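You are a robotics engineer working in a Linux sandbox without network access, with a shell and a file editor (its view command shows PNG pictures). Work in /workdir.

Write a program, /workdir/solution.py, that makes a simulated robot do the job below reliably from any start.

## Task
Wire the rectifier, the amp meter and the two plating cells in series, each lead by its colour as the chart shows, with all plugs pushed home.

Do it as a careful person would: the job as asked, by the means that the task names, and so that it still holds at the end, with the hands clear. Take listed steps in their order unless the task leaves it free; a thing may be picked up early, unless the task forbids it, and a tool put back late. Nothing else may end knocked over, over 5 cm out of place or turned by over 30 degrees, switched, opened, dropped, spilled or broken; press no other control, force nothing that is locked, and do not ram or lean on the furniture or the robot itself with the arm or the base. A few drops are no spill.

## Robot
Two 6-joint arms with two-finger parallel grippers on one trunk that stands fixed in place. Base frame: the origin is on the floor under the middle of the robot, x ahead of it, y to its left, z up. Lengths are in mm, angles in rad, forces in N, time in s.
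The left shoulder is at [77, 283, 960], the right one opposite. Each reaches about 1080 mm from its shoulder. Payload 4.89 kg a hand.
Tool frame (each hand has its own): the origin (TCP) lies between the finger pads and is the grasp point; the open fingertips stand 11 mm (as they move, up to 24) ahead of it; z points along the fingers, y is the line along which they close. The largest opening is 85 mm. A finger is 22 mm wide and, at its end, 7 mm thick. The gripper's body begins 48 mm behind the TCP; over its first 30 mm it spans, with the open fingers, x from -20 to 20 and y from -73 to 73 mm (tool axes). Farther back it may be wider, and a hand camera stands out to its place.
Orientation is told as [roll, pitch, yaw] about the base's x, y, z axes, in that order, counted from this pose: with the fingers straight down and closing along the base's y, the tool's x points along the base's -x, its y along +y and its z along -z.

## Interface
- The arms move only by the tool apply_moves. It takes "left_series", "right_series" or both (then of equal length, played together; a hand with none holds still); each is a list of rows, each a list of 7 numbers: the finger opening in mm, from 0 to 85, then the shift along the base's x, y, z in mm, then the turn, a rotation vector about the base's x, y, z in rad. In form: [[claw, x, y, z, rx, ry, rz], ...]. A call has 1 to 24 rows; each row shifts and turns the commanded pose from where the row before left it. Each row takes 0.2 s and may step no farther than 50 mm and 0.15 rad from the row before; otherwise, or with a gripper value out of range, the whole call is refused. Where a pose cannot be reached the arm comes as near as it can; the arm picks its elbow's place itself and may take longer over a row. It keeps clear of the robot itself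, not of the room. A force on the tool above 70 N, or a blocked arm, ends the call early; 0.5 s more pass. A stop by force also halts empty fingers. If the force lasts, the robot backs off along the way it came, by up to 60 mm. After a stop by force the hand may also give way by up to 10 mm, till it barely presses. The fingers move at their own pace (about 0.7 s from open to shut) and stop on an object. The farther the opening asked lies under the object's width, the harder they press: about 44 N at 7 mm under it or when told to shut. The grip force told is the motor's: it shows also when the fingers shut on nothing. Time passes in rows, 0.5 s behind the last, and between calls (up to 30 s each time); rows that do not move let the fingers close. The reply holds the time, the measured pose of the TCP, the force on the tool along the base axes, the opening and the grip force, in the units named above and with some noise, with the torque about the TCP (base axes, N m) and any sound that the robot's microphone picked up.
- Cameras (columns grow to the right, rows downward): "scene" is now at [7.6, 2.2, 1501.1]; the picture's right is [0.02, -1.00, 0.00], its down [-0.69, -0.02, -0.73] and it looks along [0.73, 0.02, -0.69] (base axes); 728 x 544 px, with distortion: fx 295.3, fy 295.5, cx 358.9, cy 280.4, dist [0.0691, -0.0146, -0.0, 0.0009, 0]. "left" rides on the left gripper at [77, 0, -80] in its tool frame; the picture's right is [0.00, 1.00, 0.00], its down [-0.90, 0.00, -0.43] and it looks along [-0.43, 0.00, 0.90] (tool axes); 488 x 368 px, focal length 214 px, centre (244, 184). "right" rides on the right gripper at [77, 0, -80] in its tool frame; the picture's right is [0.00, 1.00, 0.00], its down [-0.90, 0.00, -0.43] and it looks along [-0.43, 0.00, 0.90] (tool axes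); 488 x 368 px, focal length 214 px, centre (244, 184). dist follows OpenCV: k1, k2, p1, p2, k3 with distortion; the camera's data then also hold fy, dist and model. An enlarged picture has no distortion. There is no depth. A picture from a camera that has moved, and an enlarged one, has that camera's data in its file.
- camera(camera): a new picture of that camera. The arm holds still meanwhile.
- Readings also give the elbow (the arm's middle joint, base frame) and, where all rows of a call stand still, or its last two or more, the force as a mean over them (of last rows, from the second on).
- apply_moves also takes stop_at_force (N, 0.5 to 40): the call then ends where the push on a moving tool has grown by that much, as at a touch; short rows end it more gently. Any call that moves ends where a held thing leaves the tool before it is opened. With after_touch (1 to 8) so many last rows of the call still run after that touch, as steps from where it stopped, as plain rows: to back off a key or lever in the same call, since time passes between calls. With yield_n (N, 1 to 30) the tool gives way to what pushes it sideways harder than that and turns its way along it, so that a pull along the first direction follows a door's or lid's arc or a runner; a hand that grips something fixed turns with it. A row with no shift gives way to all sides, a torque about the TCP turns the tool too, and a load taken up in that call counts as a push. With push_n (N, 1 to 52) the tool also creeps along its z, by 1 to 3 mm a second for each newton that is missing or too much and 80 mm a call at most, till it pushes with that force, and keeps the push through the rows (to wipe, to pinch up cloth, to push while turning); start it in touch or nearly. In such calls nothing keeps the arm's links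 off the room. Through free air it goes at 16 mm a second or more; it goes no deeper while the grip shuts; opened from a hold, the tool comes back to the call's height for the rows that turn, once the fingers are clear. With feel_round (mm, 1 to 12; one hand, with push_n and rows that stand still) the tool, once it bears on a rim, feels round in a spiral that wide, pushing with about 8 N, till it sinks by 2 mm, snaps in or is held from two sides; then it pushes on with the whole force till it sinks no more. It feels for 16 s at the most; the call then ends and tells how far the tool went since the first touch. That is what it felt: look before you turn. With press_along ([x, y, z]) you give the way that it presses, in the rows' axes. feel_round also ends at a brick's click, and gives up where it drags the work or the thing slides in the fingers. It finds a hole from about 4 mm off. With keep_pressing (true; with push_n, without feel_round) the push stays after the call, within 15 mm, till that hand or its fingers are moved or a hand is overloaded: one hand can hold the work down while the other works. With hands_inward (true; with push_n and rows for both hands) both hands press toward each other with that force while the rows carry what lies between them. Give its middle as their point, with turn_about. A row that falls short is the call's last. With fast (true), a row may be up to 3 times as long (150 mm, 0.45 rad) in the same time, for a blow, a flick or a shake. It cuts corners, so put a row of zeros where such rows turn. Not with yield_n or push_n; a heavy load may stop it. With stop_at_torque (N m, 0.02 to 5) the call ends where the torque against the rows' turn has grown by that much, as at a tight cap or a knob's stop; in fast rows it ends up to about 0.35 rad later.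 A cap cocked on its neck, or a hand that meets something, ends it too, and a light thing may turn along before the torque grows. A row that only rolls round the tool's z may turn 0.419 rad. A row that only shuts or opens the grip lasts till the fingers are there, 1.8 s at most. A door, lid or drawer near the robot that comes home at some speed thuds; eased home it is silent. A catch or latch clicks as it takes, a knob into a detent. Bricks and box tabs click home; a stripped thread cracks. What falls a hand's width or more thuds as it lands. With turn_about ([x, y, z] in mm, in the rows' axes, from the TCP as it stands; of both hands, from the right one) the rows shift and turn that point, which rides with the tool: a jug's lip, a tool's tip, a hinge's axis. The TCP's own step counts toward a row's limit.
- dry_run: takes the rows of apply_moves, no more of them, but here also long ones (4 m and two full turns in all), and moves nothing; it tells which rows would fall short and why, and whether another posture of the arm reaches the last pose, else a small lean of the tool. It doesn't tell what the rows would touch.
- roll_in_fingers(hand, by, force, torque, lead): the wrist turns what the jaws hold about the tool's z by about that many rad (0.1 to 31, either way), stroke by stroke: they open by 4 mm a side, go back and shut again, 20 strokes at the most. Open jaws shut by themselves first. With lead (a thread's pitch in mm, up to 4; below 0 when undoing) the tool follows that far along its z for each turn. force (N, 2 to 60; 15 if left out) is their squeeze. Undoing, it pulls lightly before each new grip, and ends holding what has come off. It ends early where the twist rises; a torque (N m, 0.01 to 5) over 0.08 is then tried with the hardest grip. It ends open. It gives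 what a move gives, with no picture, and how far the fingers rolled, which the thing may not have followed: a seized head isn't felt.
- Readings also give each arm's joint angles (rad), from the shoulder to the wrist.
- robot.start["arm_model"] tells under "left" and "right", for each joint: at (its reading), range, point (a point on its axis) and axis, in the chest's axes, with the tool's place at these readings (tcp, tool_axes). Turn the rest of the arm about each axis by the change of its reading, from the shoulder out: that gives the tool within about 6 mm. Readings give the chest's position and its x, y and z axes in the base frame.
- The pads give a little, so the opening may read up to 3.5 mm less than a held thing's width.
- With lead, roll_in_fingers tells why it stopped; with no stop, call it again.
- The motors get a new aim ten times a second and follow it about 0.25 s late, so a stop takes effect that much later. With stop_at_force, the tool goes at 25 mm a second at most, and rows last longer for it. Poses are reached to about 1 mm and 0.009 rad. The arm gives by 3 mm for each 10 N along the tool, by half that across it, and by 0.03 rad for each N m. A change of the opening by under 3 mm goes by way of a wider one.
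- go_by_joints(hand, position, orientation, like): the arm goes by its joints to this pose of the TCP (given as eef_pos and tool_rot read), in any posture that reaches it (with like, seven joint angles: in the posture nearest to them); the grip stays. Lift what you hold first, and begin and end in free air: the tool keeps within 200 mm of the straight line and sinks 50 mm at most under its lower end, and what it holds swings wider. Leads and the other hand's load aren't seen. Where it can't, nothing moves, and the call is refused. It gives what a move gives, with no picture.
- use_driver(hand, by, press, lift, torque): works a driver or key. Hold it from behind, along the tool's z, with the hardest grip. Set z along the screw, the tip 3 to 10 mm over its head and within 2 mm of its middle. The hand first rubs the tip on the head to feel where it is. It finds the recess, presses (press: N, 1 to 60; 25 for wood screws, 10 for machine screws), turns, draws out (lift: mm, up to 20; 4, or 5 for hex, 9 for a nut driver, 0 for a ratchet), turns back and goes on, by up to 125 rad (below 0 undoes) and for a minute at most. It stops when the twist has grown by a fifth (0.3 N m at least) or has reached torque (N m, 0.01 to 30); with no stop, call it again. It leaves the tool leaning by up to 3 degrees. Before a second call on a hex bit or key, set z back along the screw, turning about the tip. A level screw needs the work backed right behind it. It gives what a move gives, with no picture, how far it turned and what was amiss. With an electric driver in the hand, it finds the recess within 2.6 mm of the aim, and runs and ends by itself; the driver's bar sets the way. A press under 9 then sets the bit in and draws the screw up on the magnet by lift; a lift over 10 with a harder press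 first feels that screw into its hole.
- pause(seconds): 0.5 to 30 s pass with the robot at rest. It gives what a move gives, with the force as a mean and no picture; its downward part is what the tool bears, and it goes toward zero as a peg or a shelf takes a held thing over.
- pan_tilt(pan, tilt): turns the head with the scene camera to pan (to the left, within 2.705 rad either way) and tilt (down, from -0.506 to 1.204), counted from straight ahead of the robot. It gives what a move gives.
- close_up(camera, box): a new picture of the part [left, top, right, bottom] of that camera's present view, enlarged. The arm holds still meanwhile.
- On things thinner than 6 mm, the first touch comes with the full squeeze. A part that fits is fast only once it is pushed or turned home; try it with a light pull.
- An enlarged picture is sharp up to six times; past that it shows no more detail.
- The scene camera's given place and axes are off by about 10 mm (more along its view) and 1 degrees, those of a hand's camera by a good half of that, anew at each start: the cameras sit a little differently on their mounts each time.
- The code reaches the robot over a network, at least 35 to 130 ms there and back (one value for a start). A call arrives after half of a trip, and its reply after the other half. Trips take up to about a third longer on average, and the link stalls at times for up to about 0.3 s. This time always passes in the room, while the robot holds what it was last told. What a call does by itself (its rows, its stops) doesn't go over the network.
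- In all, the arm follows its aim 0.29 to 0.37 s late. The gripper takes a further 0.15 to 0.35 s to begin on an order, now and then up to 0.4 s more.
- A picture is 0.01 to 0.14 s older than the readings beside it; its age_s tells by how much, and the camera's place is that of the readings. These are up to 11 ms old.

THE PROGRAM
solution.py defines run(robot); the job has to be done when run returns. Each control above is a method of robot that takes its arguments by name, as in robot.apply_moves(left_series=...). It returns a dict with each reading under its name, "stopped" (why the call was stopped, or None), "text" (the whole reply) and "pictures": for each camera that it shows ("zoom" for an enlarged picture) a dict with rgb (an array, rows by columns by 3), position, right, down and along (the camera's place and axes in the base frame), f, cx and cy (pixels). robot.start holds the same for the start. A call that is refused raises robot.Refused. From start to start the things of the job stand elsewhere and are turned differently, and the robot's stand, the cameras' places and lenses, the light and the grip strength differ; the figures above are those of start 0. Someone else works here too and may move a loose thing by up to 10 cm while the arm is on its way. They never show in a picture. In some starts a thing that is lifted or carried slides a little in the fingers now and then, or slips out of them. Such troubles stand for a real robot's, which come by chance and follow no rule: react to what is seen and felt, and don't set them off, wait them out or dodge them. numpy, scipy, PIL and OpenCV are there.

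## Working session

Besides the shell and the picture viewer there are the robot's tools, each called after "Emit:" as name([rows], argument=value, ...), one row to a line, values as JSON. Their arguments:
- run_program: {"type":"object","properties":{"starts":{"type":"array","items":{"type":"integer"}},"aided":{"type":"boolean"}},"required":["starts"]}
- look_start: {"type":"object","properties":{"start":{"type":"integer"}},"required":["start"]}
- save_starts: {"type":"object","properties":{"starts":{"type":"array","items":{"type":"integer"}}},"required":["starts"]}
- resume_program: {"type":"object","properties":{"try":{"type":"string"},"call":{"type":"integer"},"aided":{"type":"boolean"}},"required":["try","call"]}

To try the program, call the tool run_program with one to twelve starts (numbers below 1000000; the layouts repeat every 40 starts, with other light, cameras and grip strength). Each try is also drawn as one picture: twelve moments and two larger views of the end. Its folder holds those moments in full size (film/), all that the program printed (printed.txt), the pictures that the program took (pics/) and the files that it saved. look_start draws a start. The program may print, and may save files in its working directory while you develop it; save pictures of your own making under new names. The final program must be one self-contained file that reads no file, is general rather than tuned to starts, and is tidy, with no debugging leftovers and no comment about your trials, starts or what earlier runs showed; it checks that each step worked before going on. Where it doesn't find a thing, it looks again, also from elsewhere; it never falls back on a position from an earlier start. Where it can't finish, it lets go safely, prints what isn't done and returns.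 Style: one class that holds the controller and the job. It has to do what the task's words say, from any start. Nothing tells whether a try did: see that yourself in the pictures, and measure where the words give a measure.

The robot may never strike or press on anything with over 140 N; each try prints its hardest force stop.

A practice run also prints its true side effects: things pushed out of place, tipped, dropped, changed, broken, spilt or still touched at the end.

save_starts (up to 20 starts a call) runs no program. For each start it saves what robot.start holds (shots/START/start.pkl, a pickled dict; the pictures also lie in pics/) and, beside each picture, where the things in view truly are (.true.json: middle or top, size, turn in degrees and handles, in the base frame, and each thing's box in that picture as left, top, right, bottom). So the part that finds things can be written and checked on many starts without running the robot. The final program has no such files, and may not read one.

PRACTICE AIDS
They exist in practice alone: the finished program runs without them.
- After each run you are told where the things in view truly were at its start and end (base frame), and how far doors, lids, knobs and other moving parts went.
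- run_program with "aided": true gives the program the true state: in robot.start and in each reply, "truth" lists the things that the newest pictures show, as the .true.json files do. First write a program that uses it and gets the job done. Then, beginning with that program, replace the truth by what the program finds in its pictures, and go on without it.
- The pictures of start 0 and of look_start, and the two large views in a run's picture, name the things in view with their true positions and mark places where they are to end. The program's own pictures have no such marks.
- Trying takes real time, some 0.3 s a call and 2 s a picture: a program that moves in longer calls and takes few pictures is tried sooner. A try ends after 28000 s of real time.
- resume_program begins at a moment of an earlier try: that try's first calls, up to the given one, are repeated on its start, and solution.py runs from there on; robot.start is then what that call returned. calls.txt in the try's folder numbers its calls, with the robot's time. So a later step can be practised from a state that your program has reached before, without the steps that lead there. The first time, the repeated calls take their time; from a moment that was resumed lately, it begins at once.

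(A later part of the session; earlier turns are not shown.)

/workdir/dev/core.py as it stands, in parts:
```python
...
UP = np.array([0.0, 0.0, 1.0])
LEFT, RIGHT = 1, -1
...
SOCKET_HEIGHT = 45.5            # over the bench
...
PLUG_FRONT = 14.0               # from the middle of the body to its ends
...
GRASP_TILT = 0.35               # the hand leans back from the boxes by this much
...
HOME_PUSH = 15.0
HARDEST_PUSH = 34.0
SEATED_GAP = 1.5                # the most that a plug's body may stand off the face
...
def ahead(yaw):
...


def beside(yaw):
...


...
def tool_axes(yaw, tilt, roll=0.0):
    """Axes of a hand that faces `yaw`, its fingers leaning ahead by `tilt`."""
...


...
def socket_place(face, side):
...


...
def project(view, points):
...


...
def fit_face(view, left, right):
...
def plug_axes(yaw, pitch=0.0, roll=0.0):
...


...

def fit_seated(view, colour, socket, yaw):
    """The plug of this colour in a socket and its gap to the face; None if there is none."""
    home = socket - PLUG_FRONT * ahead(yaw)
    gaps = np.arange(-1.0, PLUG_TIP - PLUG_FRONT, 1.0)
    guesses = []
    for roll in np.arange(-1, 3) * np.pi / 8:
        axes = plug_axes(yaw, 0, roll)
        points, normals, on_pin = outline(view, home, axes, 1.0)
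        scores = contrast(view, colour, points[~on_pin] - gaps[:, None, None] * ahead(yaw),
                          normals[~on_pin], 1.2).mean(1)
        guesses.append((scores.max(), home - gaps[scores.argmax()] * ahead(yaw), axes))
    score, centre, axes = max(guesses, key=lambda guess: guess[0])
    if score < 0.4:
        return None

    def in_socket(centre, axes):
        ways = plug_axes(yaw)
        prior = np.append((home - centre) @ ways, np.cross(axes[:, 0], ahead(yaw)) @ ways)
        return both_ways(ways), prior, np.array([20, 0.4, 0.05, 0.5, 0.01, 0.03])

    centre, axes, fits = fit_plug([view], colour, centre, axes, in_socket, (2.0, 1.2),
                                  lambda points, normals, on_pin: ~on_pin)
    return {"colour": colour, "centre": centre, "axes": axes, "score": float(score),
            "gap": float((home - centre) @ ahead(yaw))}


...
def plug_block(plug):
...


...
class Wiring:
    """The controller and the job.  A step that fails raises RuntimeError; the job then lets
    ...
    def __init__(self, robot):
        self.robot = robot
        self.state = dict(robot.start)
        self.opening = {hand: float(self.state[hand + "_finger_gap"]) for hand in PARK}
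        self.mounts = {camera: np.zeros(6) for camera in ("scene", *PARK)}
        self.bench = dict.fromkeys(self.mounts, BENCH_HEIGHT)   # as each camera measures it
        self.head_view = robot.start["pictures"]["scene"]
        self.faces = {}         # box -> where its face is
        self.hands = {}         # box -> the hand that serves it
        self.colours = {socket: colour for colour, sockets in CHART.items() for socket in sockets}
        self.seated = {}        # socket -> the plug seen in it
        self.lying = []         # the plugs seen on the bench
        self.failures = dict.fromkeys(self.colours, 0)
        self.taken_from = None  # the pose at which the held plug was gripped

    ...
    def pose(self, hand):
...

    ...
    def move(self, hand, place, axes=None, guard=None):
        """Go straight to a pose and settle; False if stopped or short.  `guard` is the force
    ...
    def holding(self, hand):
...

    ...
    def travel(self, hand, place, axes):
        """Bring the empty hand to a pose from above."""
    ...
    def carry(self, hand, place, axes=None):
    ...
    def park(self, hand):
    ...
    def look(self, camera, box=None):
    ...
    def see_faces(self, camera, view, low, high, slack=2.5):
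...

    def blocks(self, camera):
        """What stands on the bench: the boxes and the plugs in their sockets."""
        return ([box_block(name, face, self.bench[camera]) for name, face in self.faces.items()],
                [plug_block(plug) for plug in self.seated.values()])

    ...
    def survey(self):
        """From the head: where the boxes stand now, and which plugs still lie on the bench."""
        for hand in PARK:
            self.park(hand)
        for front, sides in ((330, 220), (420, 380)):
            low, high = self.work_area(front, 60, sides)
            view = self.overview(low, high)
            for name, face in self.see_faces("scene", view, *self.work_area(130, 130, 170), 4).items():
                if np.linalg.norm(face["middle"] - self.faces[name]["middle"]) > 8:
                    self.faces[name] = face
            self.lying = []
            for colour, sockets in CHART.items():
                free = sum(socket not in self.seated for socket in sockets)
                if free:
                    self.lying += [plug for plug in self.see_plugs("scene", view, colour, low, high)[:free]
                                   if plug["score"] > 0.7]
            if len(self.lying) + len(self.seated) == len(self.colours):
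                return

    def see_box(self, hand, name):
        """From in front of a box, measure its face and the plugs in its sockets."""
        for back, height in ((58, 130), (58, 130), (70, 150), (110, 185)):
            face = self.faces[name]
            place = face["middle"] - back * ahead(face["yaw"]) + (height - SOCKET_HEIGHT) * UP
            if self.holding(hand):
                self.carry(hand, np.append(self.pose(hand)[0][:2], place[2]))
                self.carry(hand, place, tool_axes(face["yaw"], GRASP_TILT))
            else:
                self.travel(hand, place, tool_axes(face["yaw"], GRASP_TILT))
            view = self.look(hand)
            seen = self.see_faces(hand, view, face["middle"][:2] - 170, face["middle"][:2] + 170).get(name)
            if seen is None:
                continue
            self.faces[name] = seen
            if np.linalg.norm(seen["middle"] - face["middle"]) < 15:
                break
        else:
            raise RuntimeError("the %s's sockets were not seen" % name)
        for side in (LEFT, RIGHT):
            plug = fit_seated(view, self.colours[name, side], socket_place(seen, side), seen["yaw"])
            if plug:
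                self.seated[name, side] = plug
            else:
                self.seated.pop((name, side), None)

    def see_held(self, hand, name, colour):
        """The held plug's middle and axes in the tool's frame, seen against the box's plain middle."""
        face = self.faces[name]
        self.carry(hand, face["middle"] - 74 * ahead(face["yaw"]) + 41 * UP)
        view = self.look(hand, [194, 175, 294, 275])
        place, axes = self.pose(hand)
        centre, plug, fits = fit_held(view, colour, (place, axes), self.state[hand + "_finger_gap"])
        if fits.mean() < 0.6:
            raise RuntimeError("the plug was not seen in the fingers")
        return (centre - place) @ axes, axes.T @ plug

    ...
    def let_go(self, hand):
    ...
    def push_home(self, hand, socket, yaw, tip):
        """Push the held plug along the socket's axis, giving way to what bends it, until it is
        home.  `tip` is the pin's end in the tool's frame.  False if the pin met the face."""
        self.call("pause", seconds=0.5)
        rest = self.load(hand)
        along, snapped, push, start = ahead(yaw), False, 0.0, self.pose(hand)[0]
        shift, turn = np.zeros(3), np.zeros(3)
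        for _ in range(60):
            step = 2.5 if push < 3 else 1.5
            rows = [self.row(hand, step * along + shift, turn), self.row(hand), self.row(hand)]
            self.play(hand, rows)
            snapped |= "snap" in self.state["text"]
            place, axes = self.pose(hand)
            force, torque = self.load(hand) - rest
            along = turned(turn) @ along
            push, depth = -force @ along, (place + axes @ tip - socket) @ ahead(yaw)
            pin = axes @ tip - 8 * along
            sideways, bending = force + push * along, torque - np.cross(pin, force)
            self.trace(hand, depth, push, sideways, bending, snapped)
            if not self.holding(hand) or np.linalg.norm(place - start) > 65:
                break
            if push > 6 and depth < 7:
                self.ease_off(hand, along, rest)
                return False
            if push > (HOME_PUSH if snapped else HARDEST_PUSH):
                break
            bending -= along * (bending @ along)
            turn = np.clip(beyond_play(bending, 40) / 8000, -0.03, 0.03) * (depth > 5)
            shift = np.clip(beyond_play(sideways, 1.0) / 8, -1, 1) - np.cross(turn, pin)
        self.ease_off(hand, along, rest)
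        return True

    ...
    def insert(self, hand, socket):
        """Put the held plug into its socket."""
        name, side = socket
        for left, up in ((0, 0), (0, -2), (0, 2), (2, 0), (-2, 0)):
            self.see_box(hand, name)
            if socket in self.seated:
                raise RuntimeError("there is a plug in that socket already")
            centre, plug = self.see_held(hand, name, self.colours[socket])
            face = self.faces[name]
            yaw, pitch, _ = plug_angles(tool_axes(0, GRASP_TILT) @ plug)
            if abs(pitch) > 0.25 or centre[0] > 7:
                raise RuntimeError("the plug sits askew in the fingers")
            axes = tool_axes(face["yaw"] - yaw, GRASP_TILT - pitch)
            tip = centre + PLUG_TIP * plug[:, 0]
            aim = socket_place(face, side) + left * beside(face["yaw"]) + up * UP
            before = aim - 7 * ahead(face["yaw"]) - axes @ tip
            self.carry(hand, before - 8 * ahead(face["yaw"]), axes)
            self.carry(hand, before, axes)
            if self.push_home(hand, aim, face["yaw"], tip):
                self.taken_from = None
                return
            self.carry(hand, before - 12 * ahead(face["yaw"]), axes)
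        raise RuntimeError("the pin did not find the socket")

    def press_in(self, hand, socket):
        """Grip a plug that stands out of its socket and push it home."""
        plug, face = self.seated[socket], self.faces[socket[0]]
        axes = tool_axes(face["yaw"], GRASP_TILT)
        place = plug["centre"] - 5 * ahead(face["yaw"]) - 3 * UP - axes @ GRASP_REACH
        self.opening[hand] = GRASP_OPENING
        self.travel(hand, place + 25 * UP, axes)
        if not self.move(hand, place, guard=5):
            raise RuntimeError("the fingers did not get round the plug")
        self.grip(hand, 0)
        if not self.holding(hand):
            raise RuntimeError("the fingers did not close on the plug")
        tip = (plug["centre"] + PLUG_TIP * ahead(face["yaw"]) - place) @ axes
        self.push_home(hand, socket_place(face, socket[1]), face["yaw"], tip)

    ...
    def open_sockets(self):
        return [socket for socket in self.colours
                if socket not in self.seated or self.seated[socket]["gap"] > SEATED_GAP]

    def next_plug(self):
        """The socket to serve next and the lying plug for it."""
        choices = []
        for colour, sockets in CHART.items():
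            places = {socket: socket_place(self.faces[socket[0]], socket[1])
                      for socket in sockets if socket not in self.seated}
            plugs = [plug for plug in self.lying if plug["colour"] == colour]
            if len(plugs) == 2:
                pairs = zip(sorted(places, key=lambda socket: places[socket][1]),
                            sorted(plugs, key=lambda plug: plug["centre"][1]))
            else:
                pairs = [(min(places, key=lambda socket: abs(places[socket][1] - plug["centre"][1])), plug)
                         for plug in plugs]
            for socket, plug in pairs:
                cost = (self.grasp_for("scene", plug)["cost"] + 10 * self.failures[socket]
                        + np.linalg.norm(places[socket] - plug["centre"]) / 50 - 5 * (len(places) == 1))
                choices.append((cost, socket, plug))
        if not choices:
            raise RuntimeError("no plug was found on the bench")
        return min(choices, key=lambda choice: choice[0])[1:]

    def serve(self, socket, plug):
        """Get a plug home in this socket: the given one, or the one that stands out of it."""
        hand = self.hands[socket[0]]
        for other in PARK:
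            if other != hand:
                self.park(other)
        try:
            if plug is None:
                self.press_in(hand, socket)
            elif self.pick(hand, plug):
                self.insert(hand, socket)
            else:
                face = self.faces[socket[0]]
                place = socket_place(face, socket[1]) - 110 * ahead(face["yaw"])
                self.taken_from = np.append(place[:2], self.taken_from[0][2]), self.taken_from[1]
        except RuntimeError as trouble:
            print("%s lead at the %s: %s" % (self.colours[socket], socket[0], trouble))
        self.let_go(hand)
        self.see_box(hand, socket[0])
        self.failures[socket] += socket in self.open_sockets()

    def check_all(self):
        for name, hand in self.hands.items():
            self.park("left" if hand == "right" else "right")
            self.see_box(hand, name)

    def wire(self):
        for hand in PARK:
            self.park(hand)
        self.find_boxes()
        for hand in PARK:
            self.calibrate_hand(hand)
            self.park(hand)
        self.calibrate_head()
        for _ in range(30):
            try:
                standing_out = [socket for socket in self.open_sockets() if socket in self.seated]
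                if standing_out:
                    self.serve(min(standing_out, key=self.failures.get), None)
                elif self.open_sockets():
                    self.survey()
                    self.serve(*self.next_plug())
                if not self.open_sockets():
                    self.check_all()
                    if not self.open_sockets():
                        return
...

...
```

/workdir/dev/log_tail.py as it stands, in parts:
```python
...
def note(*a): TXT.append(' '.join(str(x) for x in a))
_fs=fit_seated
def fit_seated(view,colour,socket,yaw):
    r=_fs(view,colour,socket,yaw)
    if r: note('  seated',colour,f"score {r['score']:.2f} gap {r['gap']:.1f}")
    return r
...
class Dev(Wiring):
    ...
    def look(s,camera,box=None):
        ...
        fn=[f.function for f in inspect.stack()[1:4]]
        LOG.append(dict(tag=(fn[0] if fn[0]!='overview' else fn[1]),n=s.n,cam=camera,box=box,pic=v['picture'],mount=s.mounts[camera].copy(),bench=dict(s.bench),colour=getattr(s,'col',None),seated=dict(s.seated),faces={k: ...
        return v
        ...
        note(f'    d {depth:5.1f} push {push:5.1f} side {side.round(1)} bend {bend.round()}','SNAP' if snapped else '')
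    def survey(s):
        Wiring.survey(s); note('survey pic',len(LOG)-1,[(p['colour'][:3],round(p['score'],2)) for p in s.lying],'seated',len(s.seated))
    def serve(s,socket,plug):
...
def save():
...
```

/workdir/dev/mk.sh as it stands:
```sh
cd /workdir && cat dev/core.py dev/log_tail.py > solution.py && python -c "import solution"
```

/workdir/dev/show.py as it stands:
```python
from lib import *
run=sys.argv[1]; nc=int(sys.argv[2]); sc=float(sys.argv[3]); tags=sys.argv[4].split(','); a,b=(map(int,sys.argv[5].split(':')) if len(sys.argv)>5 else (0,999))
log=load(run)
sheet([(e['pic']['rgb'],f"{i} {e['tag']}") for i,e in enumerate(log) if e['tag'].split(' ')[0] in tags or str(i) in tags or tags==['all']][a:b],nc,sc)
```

```bash
cd /workdir && head -150 runs/009_start0/trace.txt | cut -c1-200
```

```text
survey pic 13 [('red', 0.94), ('red', 0.94), ('yel', 0.94), ('yel', 0.94), ('blu', 0.87), ('blu', 0.86), ('bla', 0.92), ('bla', 0.9)] seated 0
serve ('rectifier', 1) black call 32 pic 14 (array([803., 304., 748.]), array([ -3.,   0., -36.]), {'opening': 28.0, 'fit': True, 'room': np.float64(39.043978891912154), 'cost': 0.0})
  held black gap 12.1 at [ 0.46 -1.77 22.34] ang [-0.1  0.7 -0.6] q 0.83
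    d  -4.0 push  -1.0 side [-0.   0.1 -0.5] bend [  7.  -4. -24.] 
    d  -1.9 push   0.6 side [-0.1  0.6 -0.3] bend [ 40. -24. -46.] 
    d   0.6 push  -0.6 side [ 0.  -0.2 -0.3] bend [13. -6. 24.] 
    d   2.7 push   1.2 side [-0.1  0.6  0.2] bend [ 41. -12. -35.] 
    d   5.3 push   2.1 side [ 0.2 -1.3  0.2] bend [  4. -15. -16.] 
    d   7.5 push   2.9 side [ 0.2 -1.4  0.4] bend [-12.  34. -12.] 
    d  10.0 push   4.1 side [ 0.  -0.3 -0.6] bend [-29. -64. -51.] 
    d  10.7 push   6.0 side [ 0.2 -1.3  1.5] bend [ 42. -20.  -9.] 
    d  11.5 push   7.2 side [ 0.1 -0.4  1.9] bend [  6.  23. -23.] 
    d  12.2 push   9.1 side [ 0.1 -1.   2.2] bend [ 63. -17.  47.] 
    d  12.7 push  10.8 side [-0.1  0.3  1.9] bend [-10.  -8. -20.] 
    d  15.1 push  10.7 side [ 0.1 -0.7  1.5] bend [  2. -52.  41.] 
  call 62 heard: snap
    d  16.5 push  10.8 side [-0.   0.2  1.6] bend [ 25. -67.  27.] SNAP
    d  17.2 push  12.3 side [-0.1  0.3  1.6] bend [ 56. -65. -27.] SNAP
    d  17.2 push  17.6 side [ 0.1 -1.2  3.5] bend [ 29. -53.  17.] SNAP
survey pic 20 [('red', 0.9), ('red', 0.89), ('yel', 0.89), ('yel', 0.88), ('blu', 0.82), ('blu', 0.8), ('bla', 0.88)] seated 0
serve ('copper cell', 1) yellow call 77 pic 21 (array([807., -46., 748.]), array([ 23.,  -0., -41.]), {'opening': 28.0, 'fit': True, 'room': np.float64(36.23137037890862), 'cost': 0.0})
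  held yellow gap 12.0 at [-0.04  0.24 22.51] ang [ 0.1  2.3 -1.2] q 0.88
    d  -5.5 push  -0.2 side [ 0.  -0.3  0.4] bend [66.  6. 89.] 
    d  -2.4 push  -0.2 side [ 0.  -0.   0.6] bend [50. 52. 40.] 
    d  -0.1 push   0.6 side [ 0.  -0.2  0.8] bend [14. 31. 36.] 
    d   2.1 push  -0.1 side [-0.   0.5 -0.2] bend [-1. 26. 65.] 
    d   4.9 push   1.3 side [-0.   1.4 -0.7] bend [60. 21. 77.] 
    d   6.8 push   3.7 side [-0.   0.5  1.2] bend [61. 46. 86.] 
    d   8.2 push   2.3 side [-0.   0.4  1.2] bend [21. 66. 77.] 
    d  10.2 push   3.9 side [0.  0.  0.1] bend [ 62. -21. 100.] 
    d  11.1 push   6.9 side [-0.   0.2 -0.1] bend [ 10. -14.  63.] 
    d  12.5 push   8.7 side [-0.   0.4  0.8] bend [-13.  26.  28.] 
    d  13.4 push   9.5 side [-0.1  2.  -0.1] bend [  5. -30. -10.] 
    d  14.5 push  10.0 side [-0.1  2.2  1. ] bend [ 29. -38.  14.] 
    d  15.1 push  10.3 side [-0.1  3.2  0.4] bend [  8. -53. -35.] 
    d  17.1 push  10.3 side [-0.1  3.2  0.9] bend [ 48. -21. -77.] 
    d  18.6 push  10.2 side [-0.1  2.4  1.2] bend [ 23. -26. -44.] 
    d  20.4 push   9.6 side [-0.1  4.7 -0.6] bend [ 16. -57. -92.] 
  call 111 heard: snap
    d  21.3 push  13.1 side [-0.   1.2  0.7] bend [ -0. -64. -18.] SNAP
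    d  22.4 push  12.0 side [-0.   0.4  2. ] bend [ 46.  -4. -43.] SNAP
    d  22.7 push  14.6 side [-0.   0.7  2.1] bend [ 20. -87. -54.] SNAP
    d  22.8 push  22.1 side [-0.   0.5  0.9] bend [  27. -163.  -77.] SNAP
  seated yellow score 0.89 gap 0.5
survey pic 26 [('red', 0.94), ('red', 0.93), ('yel', 0.95), ('blu', 0.89), ('blu', 0.87), ('bla', 0.92), ('bla', 0.73)] seated 1
serve ('amp meter', -1) yellow call 127 pic 27 (array([791.,  70., 747.]), array([ 30.,   0., -11.]), {'opening': 28.0, 'fit': True, 'room': np.float64(36.28242283489294), 'cost': 0.0})
  held yellow gap 12.1 at [-0.59 -1.61 22.14] ang [0.1 1.  1.4] q 0.86
    d  -3.7 push  -0.8 side [ 0.  -0.4  0.9] bend [-16.  24.  51.] 
    d  -1.9 push  -0.8 side [-0.   0.3 -0.7] bend [-57. -65.   9.] 
    d   0.6 push  -0.3 side [-0.   0.3 -0.3] bend [-66. -33.  -9.] 
    d   2.9 push  -1.2 side [-0.   0.4  0.9] bend [-32.   0.  27.] 
    d   5.7 push   2.1 side [ 0.2 -2.1 -1. ] bend [-40. -58. -13.] 
    d   7.4 push   2.2 side [ 0.3 -2.4  0.2] bend [-44.  27.  29.] 
    d   9.9 push   2.5 side [ 0.2 -1.7 -1.3] bend [-36. -38. -13.] 
    d  11.7 push   3.5 side [ 0.1 -1.1  0. ] bend [-109.  -31.  -11.] 
    d  12.4 push   6.8 side [ 0.2 -1.8 -0.2] bend [-25. -72.  37.] 
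    d  13.6 push  10.2 side [-0.   0.1  1.9] bend [-51. -69.  33.] 
    d  14.8 push  10.9 side [ 0.1 -0.9  0.7] bend [-95. -86.   4.] 
    d  15.8 push  11.0 side [ 0.3 -2.7  1.3] bend [-70. -72.  13.] 
    d  17.9 push   9.3 side [ 0.2 -1.9  0.8] bend [-29. -68.   4.] 
  call 158 heard: snap
    d  19.0 push   9.6 side [ 0.2 -1.9  1.4] bend [-78. -55.  27.] SNAP
    d  20.4 push  11.2 side [ 0.1 -1.   1.6] bend [ -64. -114.  140.] SNAP
    d  21.8 push  10.3 side [ 0.5 -4.1  0.5] bend [-49. -90. 136.] SNAP
    d  23.4 push  10.2 side [ 0.5 -3.2  0.1] bend [-75. -61. 129.] SNAP
    d  24.9 push   8.6 side [ 0.7 -3.9 -2.3] bend [-66.  33. 111.] SNAP
    d  26.8 push   7.1 side [ 0.7 -3.8 -0.3] bend [-49.  16.  63.] SNAP
    d  28.5 push   8.6 side [ 0.4 -2.2 -0.5] bend [-54. -56.  95.] SNAP
    d  30.0 push   8.0 side [ 0.5 -2.9  0.1] bend [-124.    9.   54.] SNAP
    d  30.1 push  11.6 side [ 0.2 -1.1  1.2] bend [-49.  19.  74.] SNAP
    d  30.1 push  18.9 side [-0.1  0.2  0.9] bend [  -4. -119.  151.] SNAP
  seated yellow score 0.87 gap -3.3
survey pic 32 [('red', 0.94), ('red', 0.94), ('blu', 0.88), ('blu', 0.87), ('bla', 0.91), ('bla', 0.71)] seated 2
serve ('amp meter', 1) red call 180 pic 33 (array([760., 138., 746.]), array([-2.,  0.,  1.]), {'opening': 28.0, 'fit': True, 'room': np.float64(33.527433034431205), 'cost': 0.0})
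  seated yellow score 0.86 gap 1.3
  held red gap 12.0 at [-1.03 -1.58 22.74] ang [-1.1  2.2 -0.1] q 0.79
    d  -4.0 push  -0.4 side [ 0.1 -0.8  0.9] bend [21.  8. 34.] 
    d  -2.1 push  -0.3 side [ 0.  -0.2 -0.1] bend [ 3.  3. 34.] 
    d   1.1 push   0.2 side [ 0.  -0.1  0.1] bend [ -8. -21.  -8.] 
    d   3.3 push  -0.2 side [ 0.1 -0.5 -1. ] bend [  5. -44.  17.] 
    d   6.0 push   0.5 side [ 0.4 -2.3 -1.2] bend [-23.  11.  23.] 
    d   7.7 push   4.6 side [ 0.1 -0.4 -1. ] bend [-58.  14. -38.] 
    d   9.4 push   3.3 side [ 0.3 -1.6 -0.6] bend [-30.   9. -25.] 
    d  10.6 push   3.0 side [ 0.5 -2.6  0.9] bend [-15.  26. -22.] 
    d  12.7 push   6.7 side [-0.1  0.7  0.3] bend [ 12.   4. -31.] 
    d  13.7 push   7.5 side [-0.4  2.1  0.2] bend [-16.  -3. -56.] 
    d  14.6 push   8.9 side [-0.6  3.3 -0. ] bend [ 33. -34. -34.] 
    d  16.3 push   9.5 side [-0.9  4.8 -0.2] bend [ 34. -58. -70.] 
    d  17.8 push   8.7 side [-0.8  4.3 -0.8] bend [-14. -54. -33.] 
    d  19.2 push   8.4 side [-0.8  4.7  0.3] bend [ 31.  -9. -78.] 
    d  20.3 push   9.9 side [-0.8  4.3  0.5] bend [   3.  -53. -136.] 
    d  22.4 push   9.5 side [-0.8  4.7 -0.3] bend [ 13. -67. -78.] 
    d  23.7 push   9.5 side [-0.8  4.9  0.2] bend [ 18.  18. -72.] 
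    d  24.8 push   9.2 side [-0.9  5.9 -0. ] bend [ -14.  -47. -165.] 
    d  26.9 push   9.7 side [-0.8  5.6  0.1] bend [ -30.  -11. -136.] 
    d  28.4 push   9.5 side [-0.7  5.7  0.6] bend [ -16.  -40. -177.] 
    d  30.1 push   8.7 side [-0.4  3.7  0. ] bend [  12.  -13. -146.] 
    d  30.6 push  10.0 side [-0.4  3.9  1.4] bend [ 36.  48. -70.] 
    d  30.6 push  16.3 side [-0.3  3.5  0.8] bend [  25.  -66. -111.] 
    d  30.7 push  18.8 side [-0.2  2.7  1. ] bend [ -6. -79. -52.] 
    d  31.6 push  21.7 side [-0.4  3.7  2.2] bend [-25. -36. -97.] 
    d  33.8 push  19.4 side [-0.3  3.4  0.5] bend [ -24.  -84. -189.] 
  call 224 heard: snap
    d  35.4 push  18.9 side [-0.1  1.9 -0. ] bend [   9.  -98. -164.] SNAP
  seated red score 0.82 gap 1.3
  seated yellow score 0.85 gap 1.9
serve ('amp meter', -1) yellow call 233 pic 38 None
    d  14.7 push   9.7 side [0.  3.7 0.9] bend [-10. -61. -26.] 
    d  14.7 push  12.5 side [0.  2.7 0.1] bend [  28. -106.  -38.] 
    d  14.7 push  15.9 side [-0.   2.6  3.5] bend [10. 31. -5.] 
    d  14.7 push  21.5 side [-0.   3.7  2.5] bend [  8. -37.  -3.] 
    d  14.7 push  25.2 side [-0.   2.6  2.6] bend [ -11. -148.  -50.] 
    d  14.7 push  28.7 side [-0.   2.   2.5] bend [ 17.  -9. -53.] 
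    d  14.8 push  34.5 side [-0.1  2.9  4.4] bend [-22. -22. -40.] 
  seated red score 0.77 gap 1.2
  seated yellow score 0.86 gap 1.9
serve ('amp meter', -1) yellow call 257 pic 39 None
    d  15.9 push   5.1 side [0.  2.6 0.4] bend [-20. -24. -37.] 
    d  16.1 push  13.1 side [0.  2.1 3.3] bend [-12. -25. -10.] 
    d  16.1 push  16.1 side [0.  2.  2.4] bend [ 30.  10. -17.] 
    d  16.0 push  19.9 side [0.  4.7 2.6] bend [  4. -29. -93.] 
    d  16.0 push  25.8 side [0.  3.9 2.4] bend [  38. -128.  -46.] 
    d  16.1 push  29.3 side [0.  4.  3.7] bend [ 13. -34. -63.] 
    d  16.1 push  34.6 side [-0.   3.5  4.4] bend [ 19. -93. -99.] 
  seated red score 0.79 gap 1.2
  seated yellow score 0.87 gap 1.8
serve ('amp meter', -1) yellow call 281 pic 40 None
    d  15.3 push   9.0 side [-0.   1.7  0.5] bend [-23. -44. -14.] 
    d  15.2 push  12.4 side [-0.   1.5  0.6] bend [ 21. -77. -67.] 
    d  15.4 push  18.5 side [-0.   1.   4.3] bend [ -1.  18. -60.] 
    d  15.4 push  20.8 side [-0.   1.4  2. ] bend [ 11. -43. -57.] 
    d  15.6 push  24.3 side [-0.   2.9  3.6] bend [-29. -78. -97.] 
    d  15.6 push  31.9 side [-0.   2.7  4.3] bend [-53. -20. -40.] 
    d  15.7 push  37.5 side [-0.   3.8  5.5] bend [-36. -90. -55.] 
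  seated red score 0.78 gap 1.2
  seated yellow score 0.86 gap 1.9
serve ('amp meter', -1) yellow call 305 pic 41 None
    d  14.5 push   5.0 side [-0.  -0.   1.3] bend [-30.  -9.  -1.] 
    d  14.6 push  12.4 side [0.  3.6 2. ] bend [-11. -38. -36.] 
    d  14.6 push  19.5 side [0.  2.6 1.8] bend [  6. -98. -45.] 
    d  14.6 push  22.7 side [-0.   3.3  3.1] bend [ -6. -13. -15.] 
    d  14.7 push  26.0 side [-0.   3.8  3.3] bend [-79.  14. -88.] 
    d  14.8 push  30.7 side [0.  2.5 2.6] bend [-27. -86. -75.] 
    d  14.7 push  33.8 side [0.  3.2 2.6] bend [  -5. -122.   28.] 
    d  14.9 push  38.6 side [-0.1  2.2  4.8] bend [ -4. -20.   9.] 
  seated red score 0.77 gap 0.6
  seated yellow score 0.87 gap 1.8
serve ('amp meter', -1) yellow call 330 pic 42 None
    d  15.0 push   9.6 side [-0.   2.1  1.6] bend [-31. -66.   9.] 
    d  15.1 push  13.6 side [-0.   2.3  4.3] bend [ -7. -16.  29.] 
```

```bash
cd /workdir/dev && python show.py ../runs/009_start0 4 1 see_box 0:8
```

```text
(no output)
```

View /workdir/dev/g.png

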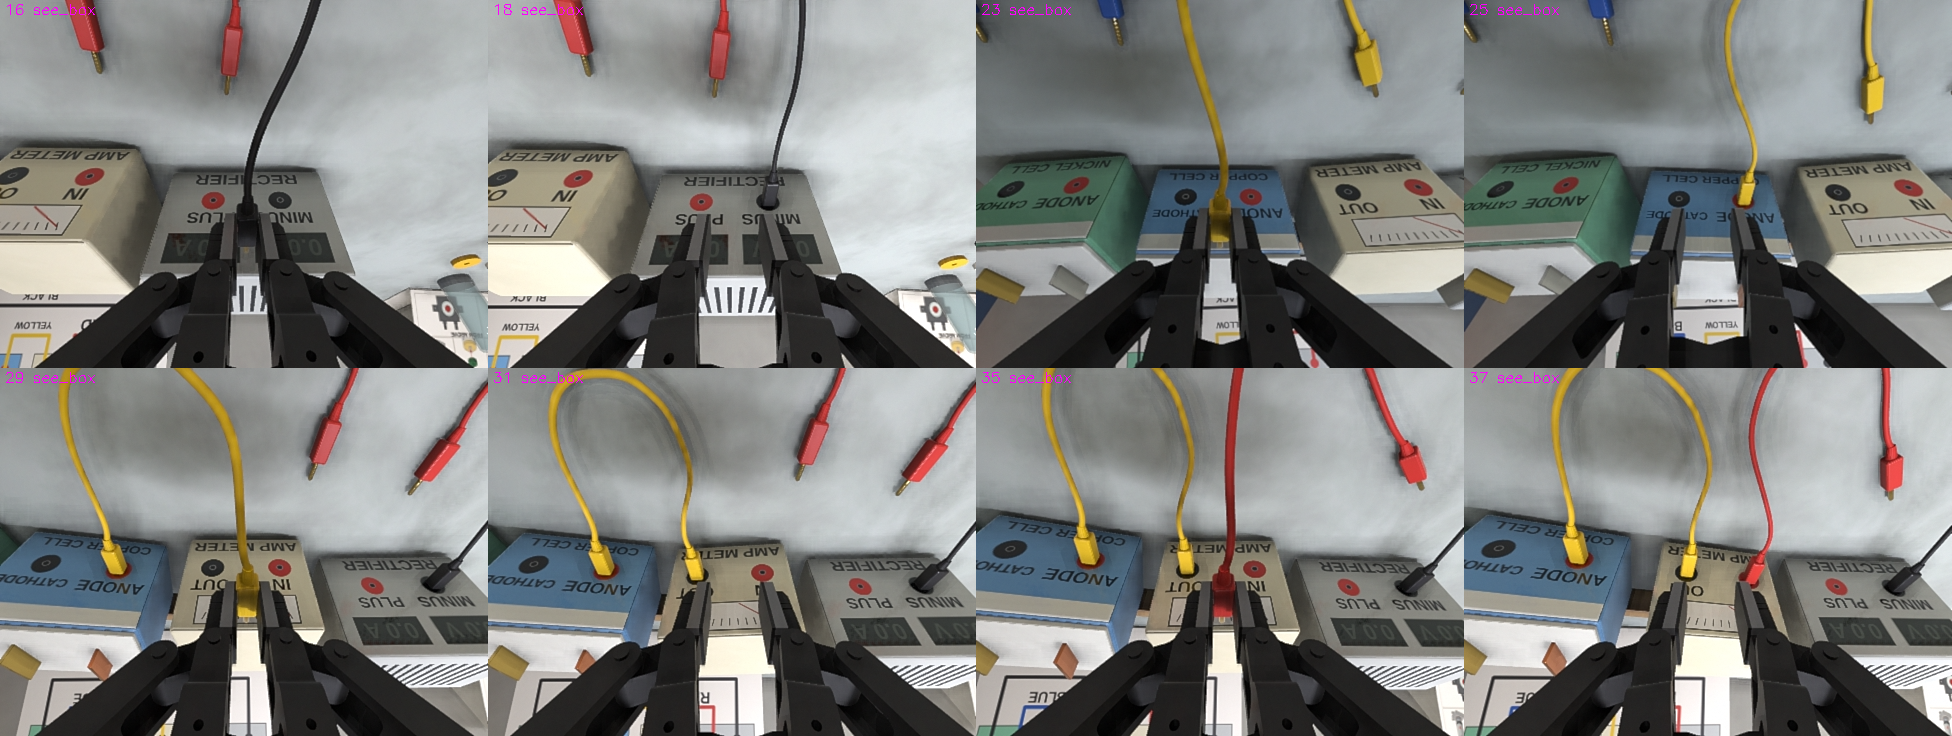

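```bash
cd /workdir/dev && python - <<'EOF'
s=open('core.py').read()
a=s.index('    def see_box(self'); b=s.index('    def see_held(self')
s=s[:a]+'''    def see_box(self, hand, name):
        """Measure a box's face from in front of it."""
        for back, height in ((58, 130), (58, 130), (70, 150), (110, 185)):
            face = self.faces[name]
            place = face["middle"] - back * ahead(face["yaw"]) + (height - SOCKET_HEIGHT) * UP
            if self.holding(hand):
                self.carry(hand, np.append(self.pose(hand)[0][:2], place[2]))
                self.carry(hand, place, tool_axes(face["yaw"], GRASP_TILT))
            else:
                self.travel(hand, place + 35 * UP, tool_axes(face["yaw"], GRASP_TILT))
            view = self.look(hand)
            seen = self.see_faces(hand, view, face["middle"][:2] - 170, face["middle"][:2] + 170)
            if name in seen:
                self.faces[name] = seen[name]
                if np.linalg.norm(seen[name]["middle"] - face["middle"]) < 25:
                    return view
        raise RuntimeError("the %s's sockets were not seen" % name)

    def inspect(self, hand, name):
        """See which of a box's sockets hold their plugs, and how far these stand off the face."""
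        view = self.see_box(hand, name)
        face = self.faces[name]
        pixels = project(view, np.array([face["middle"] + x * ahead(face["yaw"]) + y * beside(face["yaw"])
                                         for x in (-65, 20) for y in (-50, 50)]))
        view = self.look(hand, [int(value) for value in (*pixels.min(0), *pixels.max(0))])
        face = fit_face(view, socket_place(face, LEFT), socket_place(face, RIGHT))
        for side in (LEFT, RIGHT):
            gap = seated_gap(view, self.colours[name, side], socket_place(face, side), face["yaw"])
            if gap is None:
                self.gaps.pop((name, side), None)
            else:
                self.gaps[name, side] = gap

'''+s[b:]
s=s.replace('''def fit_seated(view, colour, socket, yaw):
    """The plug of this colour in a socket and its gap to the face; None if there is none."""''','''def seated_gap(view, colour, socket, yaw):
    """How far the plug of this colour in a socket stands off the face; None if there is none."""''')
s=s.replace('''    return {"colour": colour, "centre": centre, "axes": axes, "score": float(score),
            "gap": float((home - centre) @ ahead(yaw))}''','''    return float((home - centre) @ ahead(yaw))''')
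s=s.replace("self.seated = {}        # socket -> the plug seen in it","self.gaps = {}          # socket with a plug in it -> how far that stands off the face")
s=s.replace('''[plug_block(plug) for plug in self.seated.values()])''','''[plug_block(self.seated_plug(socket)) for socket in self.gaps])''')
s=s.replace('''    def blocks(self, camera):''','''    def seated_plug(self, socket):
        face = self.faces[socket[0]]
        return {"centre": socket_place(face, socket[1]) - (PLUG_FRONT + self.gaps[socket]) * ahead(face["yaw"]),
                "axes": plug_axes(face["yaw"])}

    def blocks(self, camera):''')
s=s.replace('''            if socket in self.seated:
                raise RuntimeError("there is a plug in that socket already")
''','')
s=s.replace("plug, face = self.seated[socket], self","plug, face = self.seated_plug(socket), self")
s=s.replace('''if socket not in self.seated or self.seated[socket]["gap"] > SEATED_GAP]''','''if self.gaps.get(socket, np.inf) > SEATED_GAP]''')
s=s.replace("self.seated)","self.gaps)").replace("self.seated ","self.gaps ").replace("self.seated}","self.gaps}").replace("self.seated]","self.gaps]")
s=s.replace('''        self.let_go(hand)
        self.see_box(hand, socket[0])''','''        self.let_go(hand)
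        self.inspect(hand, socket[0])''')
s=s.replace('''            self.park("left" if hand == "right" else "right")
            self.see_box(hand, name)''','''            self.park("left" if hand == "right" else "right")
            self.inspect(hand, name)''')
s=s.replace('''along, snapped, push, start = ahead(yaw), False, 0.0''','''along, snapped, push, start = ahead(yaw), 0, 0.0''')
s=s.replace('''            snapped |= "snap" in self.state["text"]''','''            snapped += bool(snapped) or "snap" in self.state["text"]''')
s=s.replace('''            if push > (HOME_PUSH if snapped else HARDEST_PUSH):''','''            if snapped > 2 or push > (HOME_PUSH if snapped else HARDEST_PUSH):''')
open('core.py','w').write(s)
s=open('log_tail.py').read()
s=s.replace('''_fs=fit_seated
def fit_seated(view,colour,socket,yaw):
    r=_fs(view,colour,socket,yaw)
    if r: note('  seated',colour,f"score {r['score']:.2f} gap {r['gap']:.1f}")''','''_fs=seated_gap
def seated_gap(view,colour,socket,yaw):
    r=_fs(view,colour,socket,yaw)
    if r is not None: note('  seated',colour,f"gap {r:.1f}")''').replace("seated=dict(s.seated)","gaps=dict(s.gaps),name=getattr(s,'nm',None)").replace("len(s.seated)","len(s.gaps)")
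s=s.replace("    def survey(s):","""    def inspect(s,hand,name):
        s.nm=name; Wiring.inspect(s,hand,name)
    def survey(s):""")
open('log_tail.py','w').write(s)
EOF
grep -n "self.seated\b" core.py
cat > t_seat.py <<'EOF'

class Dev2(Dev):
    done=set()
    def serve(s,socket,plug):
        s.done.add(socket); Dev.serve(s,socket,plug)
    def inspect(s,hand,name):
        Dev.inspect(s,hand,name)
        f=s.faces[name]
        for back,h,t in ((20,170,.1),(-25,175,-.1)):
            s.move(hand,f['middle']-back*ahead(f['yaw'])+(h-45.5)*UP,tool_axes(f['yaw'],t))
            place,axes=s.pose(hand); cam=place+axes@[77,0,-80]; A=np.array([[0,1,0],[-.9,0,-.43],[-.43,0,.9]])@axes.T
            P=(np.array([f['middle']+x*ahead(f['yaw'])+y*beside(f['yaw']) for x in(-65,20) for y in(-50,50)])-cam)@A.T; px=P[:,:2]/P[:,2:]*214+[244,184]
            s.look(hand,[int(v) for v in(*(px.min(0)-6),*(px.max(0)+6))])
        s.gaps={k:0 for k in s.done}
    def check_all(s): pass
def run(robot):
    w=Dev2(robot)
    try: w.run()
    finally: save()
EOF
cat core.py log_tail.py t_seat.py > ../solution.py
```

```text
(no output)
```

Emit:
run_program(starts=[1,3,6,10], aided=true)

```text
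start 1: the program ran to its end; ended at 560 s after 363 calls; force stops 0; side effects: none; picture: runs/010_start1/film.png
truly, at the start (base frame, mm): red lead middle [731.0, 200.0, 743.0]; red plug middle [812.0, 259.0, 746.0], turned -84.0 degrees; red plug middle [827.0, 165.0, 746.0], turned -82.0 degrees; yellow lead middle [620.0, -38.0, 746.0]; yellow plug middle [712.0, 7.0, 746.0], turned -92.0 degrees; yellow plug middle [707.0, -89.0, 746.0], turned -92.0 degrees; blue lead middle [673.0, -258.0, 743.0]; blue plug middle [747.0, -188.0, 746.0], turned -74.0 degrees; blue plug middle [772.0, -280.0, 746.0], turned -74.0 degrees; black lead middle [643.0, -87.0, 743.0]; black plug middle [803.0, 206.0, 746.0], turned -91.0 degrees; black plug middle [774.0, -393.0, 746.0], turned -93.0 degrees; rectifier middle [928.0, 165.0, 799.0], turned -86.0 degrees; nickel cell middle [915.0, -319.0, 801.0], turned -95.0 degrees; amp meter middle [923.0, -6.0, 794.0], turned -81.0 degrees
truly, at the end (base frame, mm): red lead middle [759.0, 149.0, 771.0]; red plug middle [868.0, 130.0, 785.0], turned -87.0 degrees; red plug middle [825.0, 154.0, 746.0], turned -34.0 degrees; yellow lead middle [749.0, -80.0, 757.0]; yellow plug middle [870.0, -50.0, 785.0], turned -80.0 degrees; yellow plug middle [771.0, -182.0, 746.0], turned -135.0 degrees; blue lead middle [779.0, -227.0, 774.0]; blue plug middle [873.0, -192.0, 785.0], turned -89.0 degrees; blue plug middle [860.0, -281.0, 785.0], turned -96.0 degrees; black lead middle [684.0, -84.0, 755.0]; black plug middle [864.0, 193.0, 785.0], turned -86.0 degrees; black plug middle [853.0, -344.0, 785.0], turned -96.0 degrees
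red lead at the amp meter: the red plug has moved
yellow lead at the copper cell: the plug or its lead was held back
All plugs are home.

start 3: the program ran to its end; ended at 609 s after 424 calls; force stops 0; side effects: none; picture: runs/010_start3/film.png
truly, at the start (base frame, mm): red lead middle [569.0, 114.0, 743.0]; red plug middle [666.0, 144.0, 746.0], turned -101.0 degrees; red plug middle [648.0, 51.0, 746.0], turned -101.0 degrees; yellow lead middle [586.0, -109.0, 743.0]; yellow plug middle [648.0, -34.0, 746.0], turned -72.0 degrees; yellow plug middle [693.0, -125.0, 746.0], turned -73.0 degrees; blue lead middle [567.0, -101.0, 746.0]; blue plug middle [669.0, -76.0, 746.0], turned -100.0 degrees; blue plug middle [640.0, -165.0, 746.0], turned -102.0 degrees; black lead middle [465.0, -60.0, 642.0]; black plug middle [559.0, 223.0, 747.0], turned -63.0 degrees; black plug middle [574.0, -333.0, 747.0], turned -113.0 degrees; rectifier middle [816.0, 173.0, 799.0], turned -85.0 degrees
truly, at the end (base frame, mm): red lead middle [677.0, 79.0, 774.0]; red plug middle [757.0, 135.0, 785.0], turned -85.0 degrees; red plug middle [773.0, 38.0, 785.0], turned -89.0 degrees; yellow lead middle [685.0, -79.0, 772.0]; yellow plug middle [773.0, -26.0, 785.0], turned -90.0 degrees; yellow plug middle [773.0, -132.0, 785.0], turned -90.0 degrees; blue lead middle [675.0, -243.0, 773.0]; blue plug middle [773.0, -196.0, 785.0], turned -90.0 degrees; blue plug middle [751.0, -304.0, 785.0], turned -94.0 degrees; black lead middle [579.0, -98.0, 755.0]; black plug middle [751.0, 199.0, 785.0], turned -85.0 degrees; black plug middle [746.0, -368.0, 785.0], turned -83.0 degrees; nickel cell middle [810.0, -340.0, 801.0], turned -94.0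 degrees; carbon pad middle [790.0, 595.0, 744.0], turned -90.0 degrees
All plugs are home.

start 6: the program ran to its end; ended at 646 s after 445 calls; force stops 0; side effects: none; picture: runs/010_start6/film.png
truly, at the start (base frame, mm): red lead middle [610.0, 212.0, 743.0]; red plug middle [694.0, 268.0, 746.0], turned -84.0 degrees; red plug middle [704.0, 173.0, 746.0], turned -84.0 degrees; yellow lead middle [536.0, 63.0, 743.0]; yellow plug middle [631.0, 99.0, 746.0], turned -97.0 degrees; yellow plug middle [619.0, 4.0, 746.0], turned -97.0 degrees; blue lead middle [618.0, -193.0, 743.0]; blue plug middle [719.0, -184.0, 746.0], turned -113.0 degrees; blue plug middle [682.0, -272.0, 746.0], turned -113.0 degrees; black lead middle [491.0, -67.0, 688.0]; black plug middle [625.0, 222.0, 748.0], turned -76.0 degrees; black plug middle [621.0, -363.0, 748.0], turned -108.0 degrees; rectifier middle [826.0, 175.0, 799.0], turned -85.0 degrees; amp meter middle [816.0, 3.0, 794.0], turned -84.0 degrees
truly, at the end (base frame, mm): red lead middle [659.0, 134.0, 759.0]; red plug middle [767.0, 138.0, 785.0], turned -86.0 degrees; red plug middle [722.0, 106.0, 746.0], turned -84.0 degrees; yellow lead middle [682.0, -92.0, 773.0]; yellow plug middle [768.0, -40.0, 785.0], turned -80.0 degrees; yellow plug middle [773.0, -129.0, 785.0], turned -91.0 degrees; blue lead middle [683.0, -239.0, 773.0]; blue plug middle [772.0, -193.0, 785.0], turned -91.0 degrees; blue plug middle [770.0, -286.0, 785.0], turned -88.0 degrees; black lead middle [602.0, -98.0, 754.0]; black plug middle [762.0, 202.0, 785.0], turned -85.0 degrees; black plug middle [772.0, -350.0, 785.0], turned -89.0 degrees; nickel cell middle [834.0, -316.0, 801.0],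 turned -89.0 degrees; carbon pad middle [790.0, 595.0, 744.0], turned -90.0 degrees
red lead at the amp meter: the red plug has moved
All plugs are home.

start 10: the program ran to its end; ended at 617 s after 424 calls; force stops 0; side effects: none; picture: runs/010_start10/film.png
truly, at the start (base frame, mm): red lead middle [579.0, 261.0, 743.0]; red plug middle [680.0, 272.0, 746.0], turned -112.0 degrees; red plug middle [645.0, 184.0, 746.0], turned -112.0 degrees; yellow lead middle [541.0, -2.0, 743.0]; yellow plug middle [599.0, 81.0, 746.0], turned -63.0 degrees; yellow plug middle [642.0, -5.0, 746.0], turned -63.0 degrees; blue lead middle [624.0, -243.0, 743.0]; blue plug middle [672.0, -155.0, 746.0], turned -56.0 degrees; blue plug middle [726.0, -233.0, 746.0], turned -56.0 degrees; black lead middle [486.0, 71.0, 679.0]; black plug middle [626.0, 352.0, 748.0], turned -75.0 degrees; black plug middle [601.0, -224.0, 748.0], turned -110.0 degrees; rectifier middle [820.0, 266.0, 799.0], turned -93.0 degrees; nickel cell middle [825.0, -231.0, 801.0], turned -90.0 degrees; copper cell middle [831.0, -69.0, 801.0], turned -91.0 degrees
truly, at the end (base frame, mm): red lead middle [676.0, 182.0, 774.0]; red plug middle [757.0, 238.0, 785.0], turned -93.0 degrees; red plug middle [770.0, 125.0, 785.0], turned -93.0 degrees; yellow lead middle [681.0, 14.0, 774.0]; yellow plug middle [766.0, 61.0, 785.0], turned -93.0 degrees; yellow plug middle [772.0, -35.0, 785.0], turned -91.0 degrees; blue lead middle [685.0, -149.0, 767.0]; blue plug middle [771.0, -99.0, 785.0], turned -92.0 degrees; blue plug middle [772.0, -199.0, 785.0], turned -89.0 degrees; black lead middle [601.0, 36.0, 755.0]; black plug middle [760.0, 302.0, 785.0],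 turned -98.0 degrees; black plug middle [773.0, -262.0, 785.0], turned -90.0 degrees; rectifier middle [821.0, 266.0, 799.0], turned -93.0 degrees; nickel cell middle [835.0, -230.0, 801.0], turned -89.0 degrees
All plugs are home.
```

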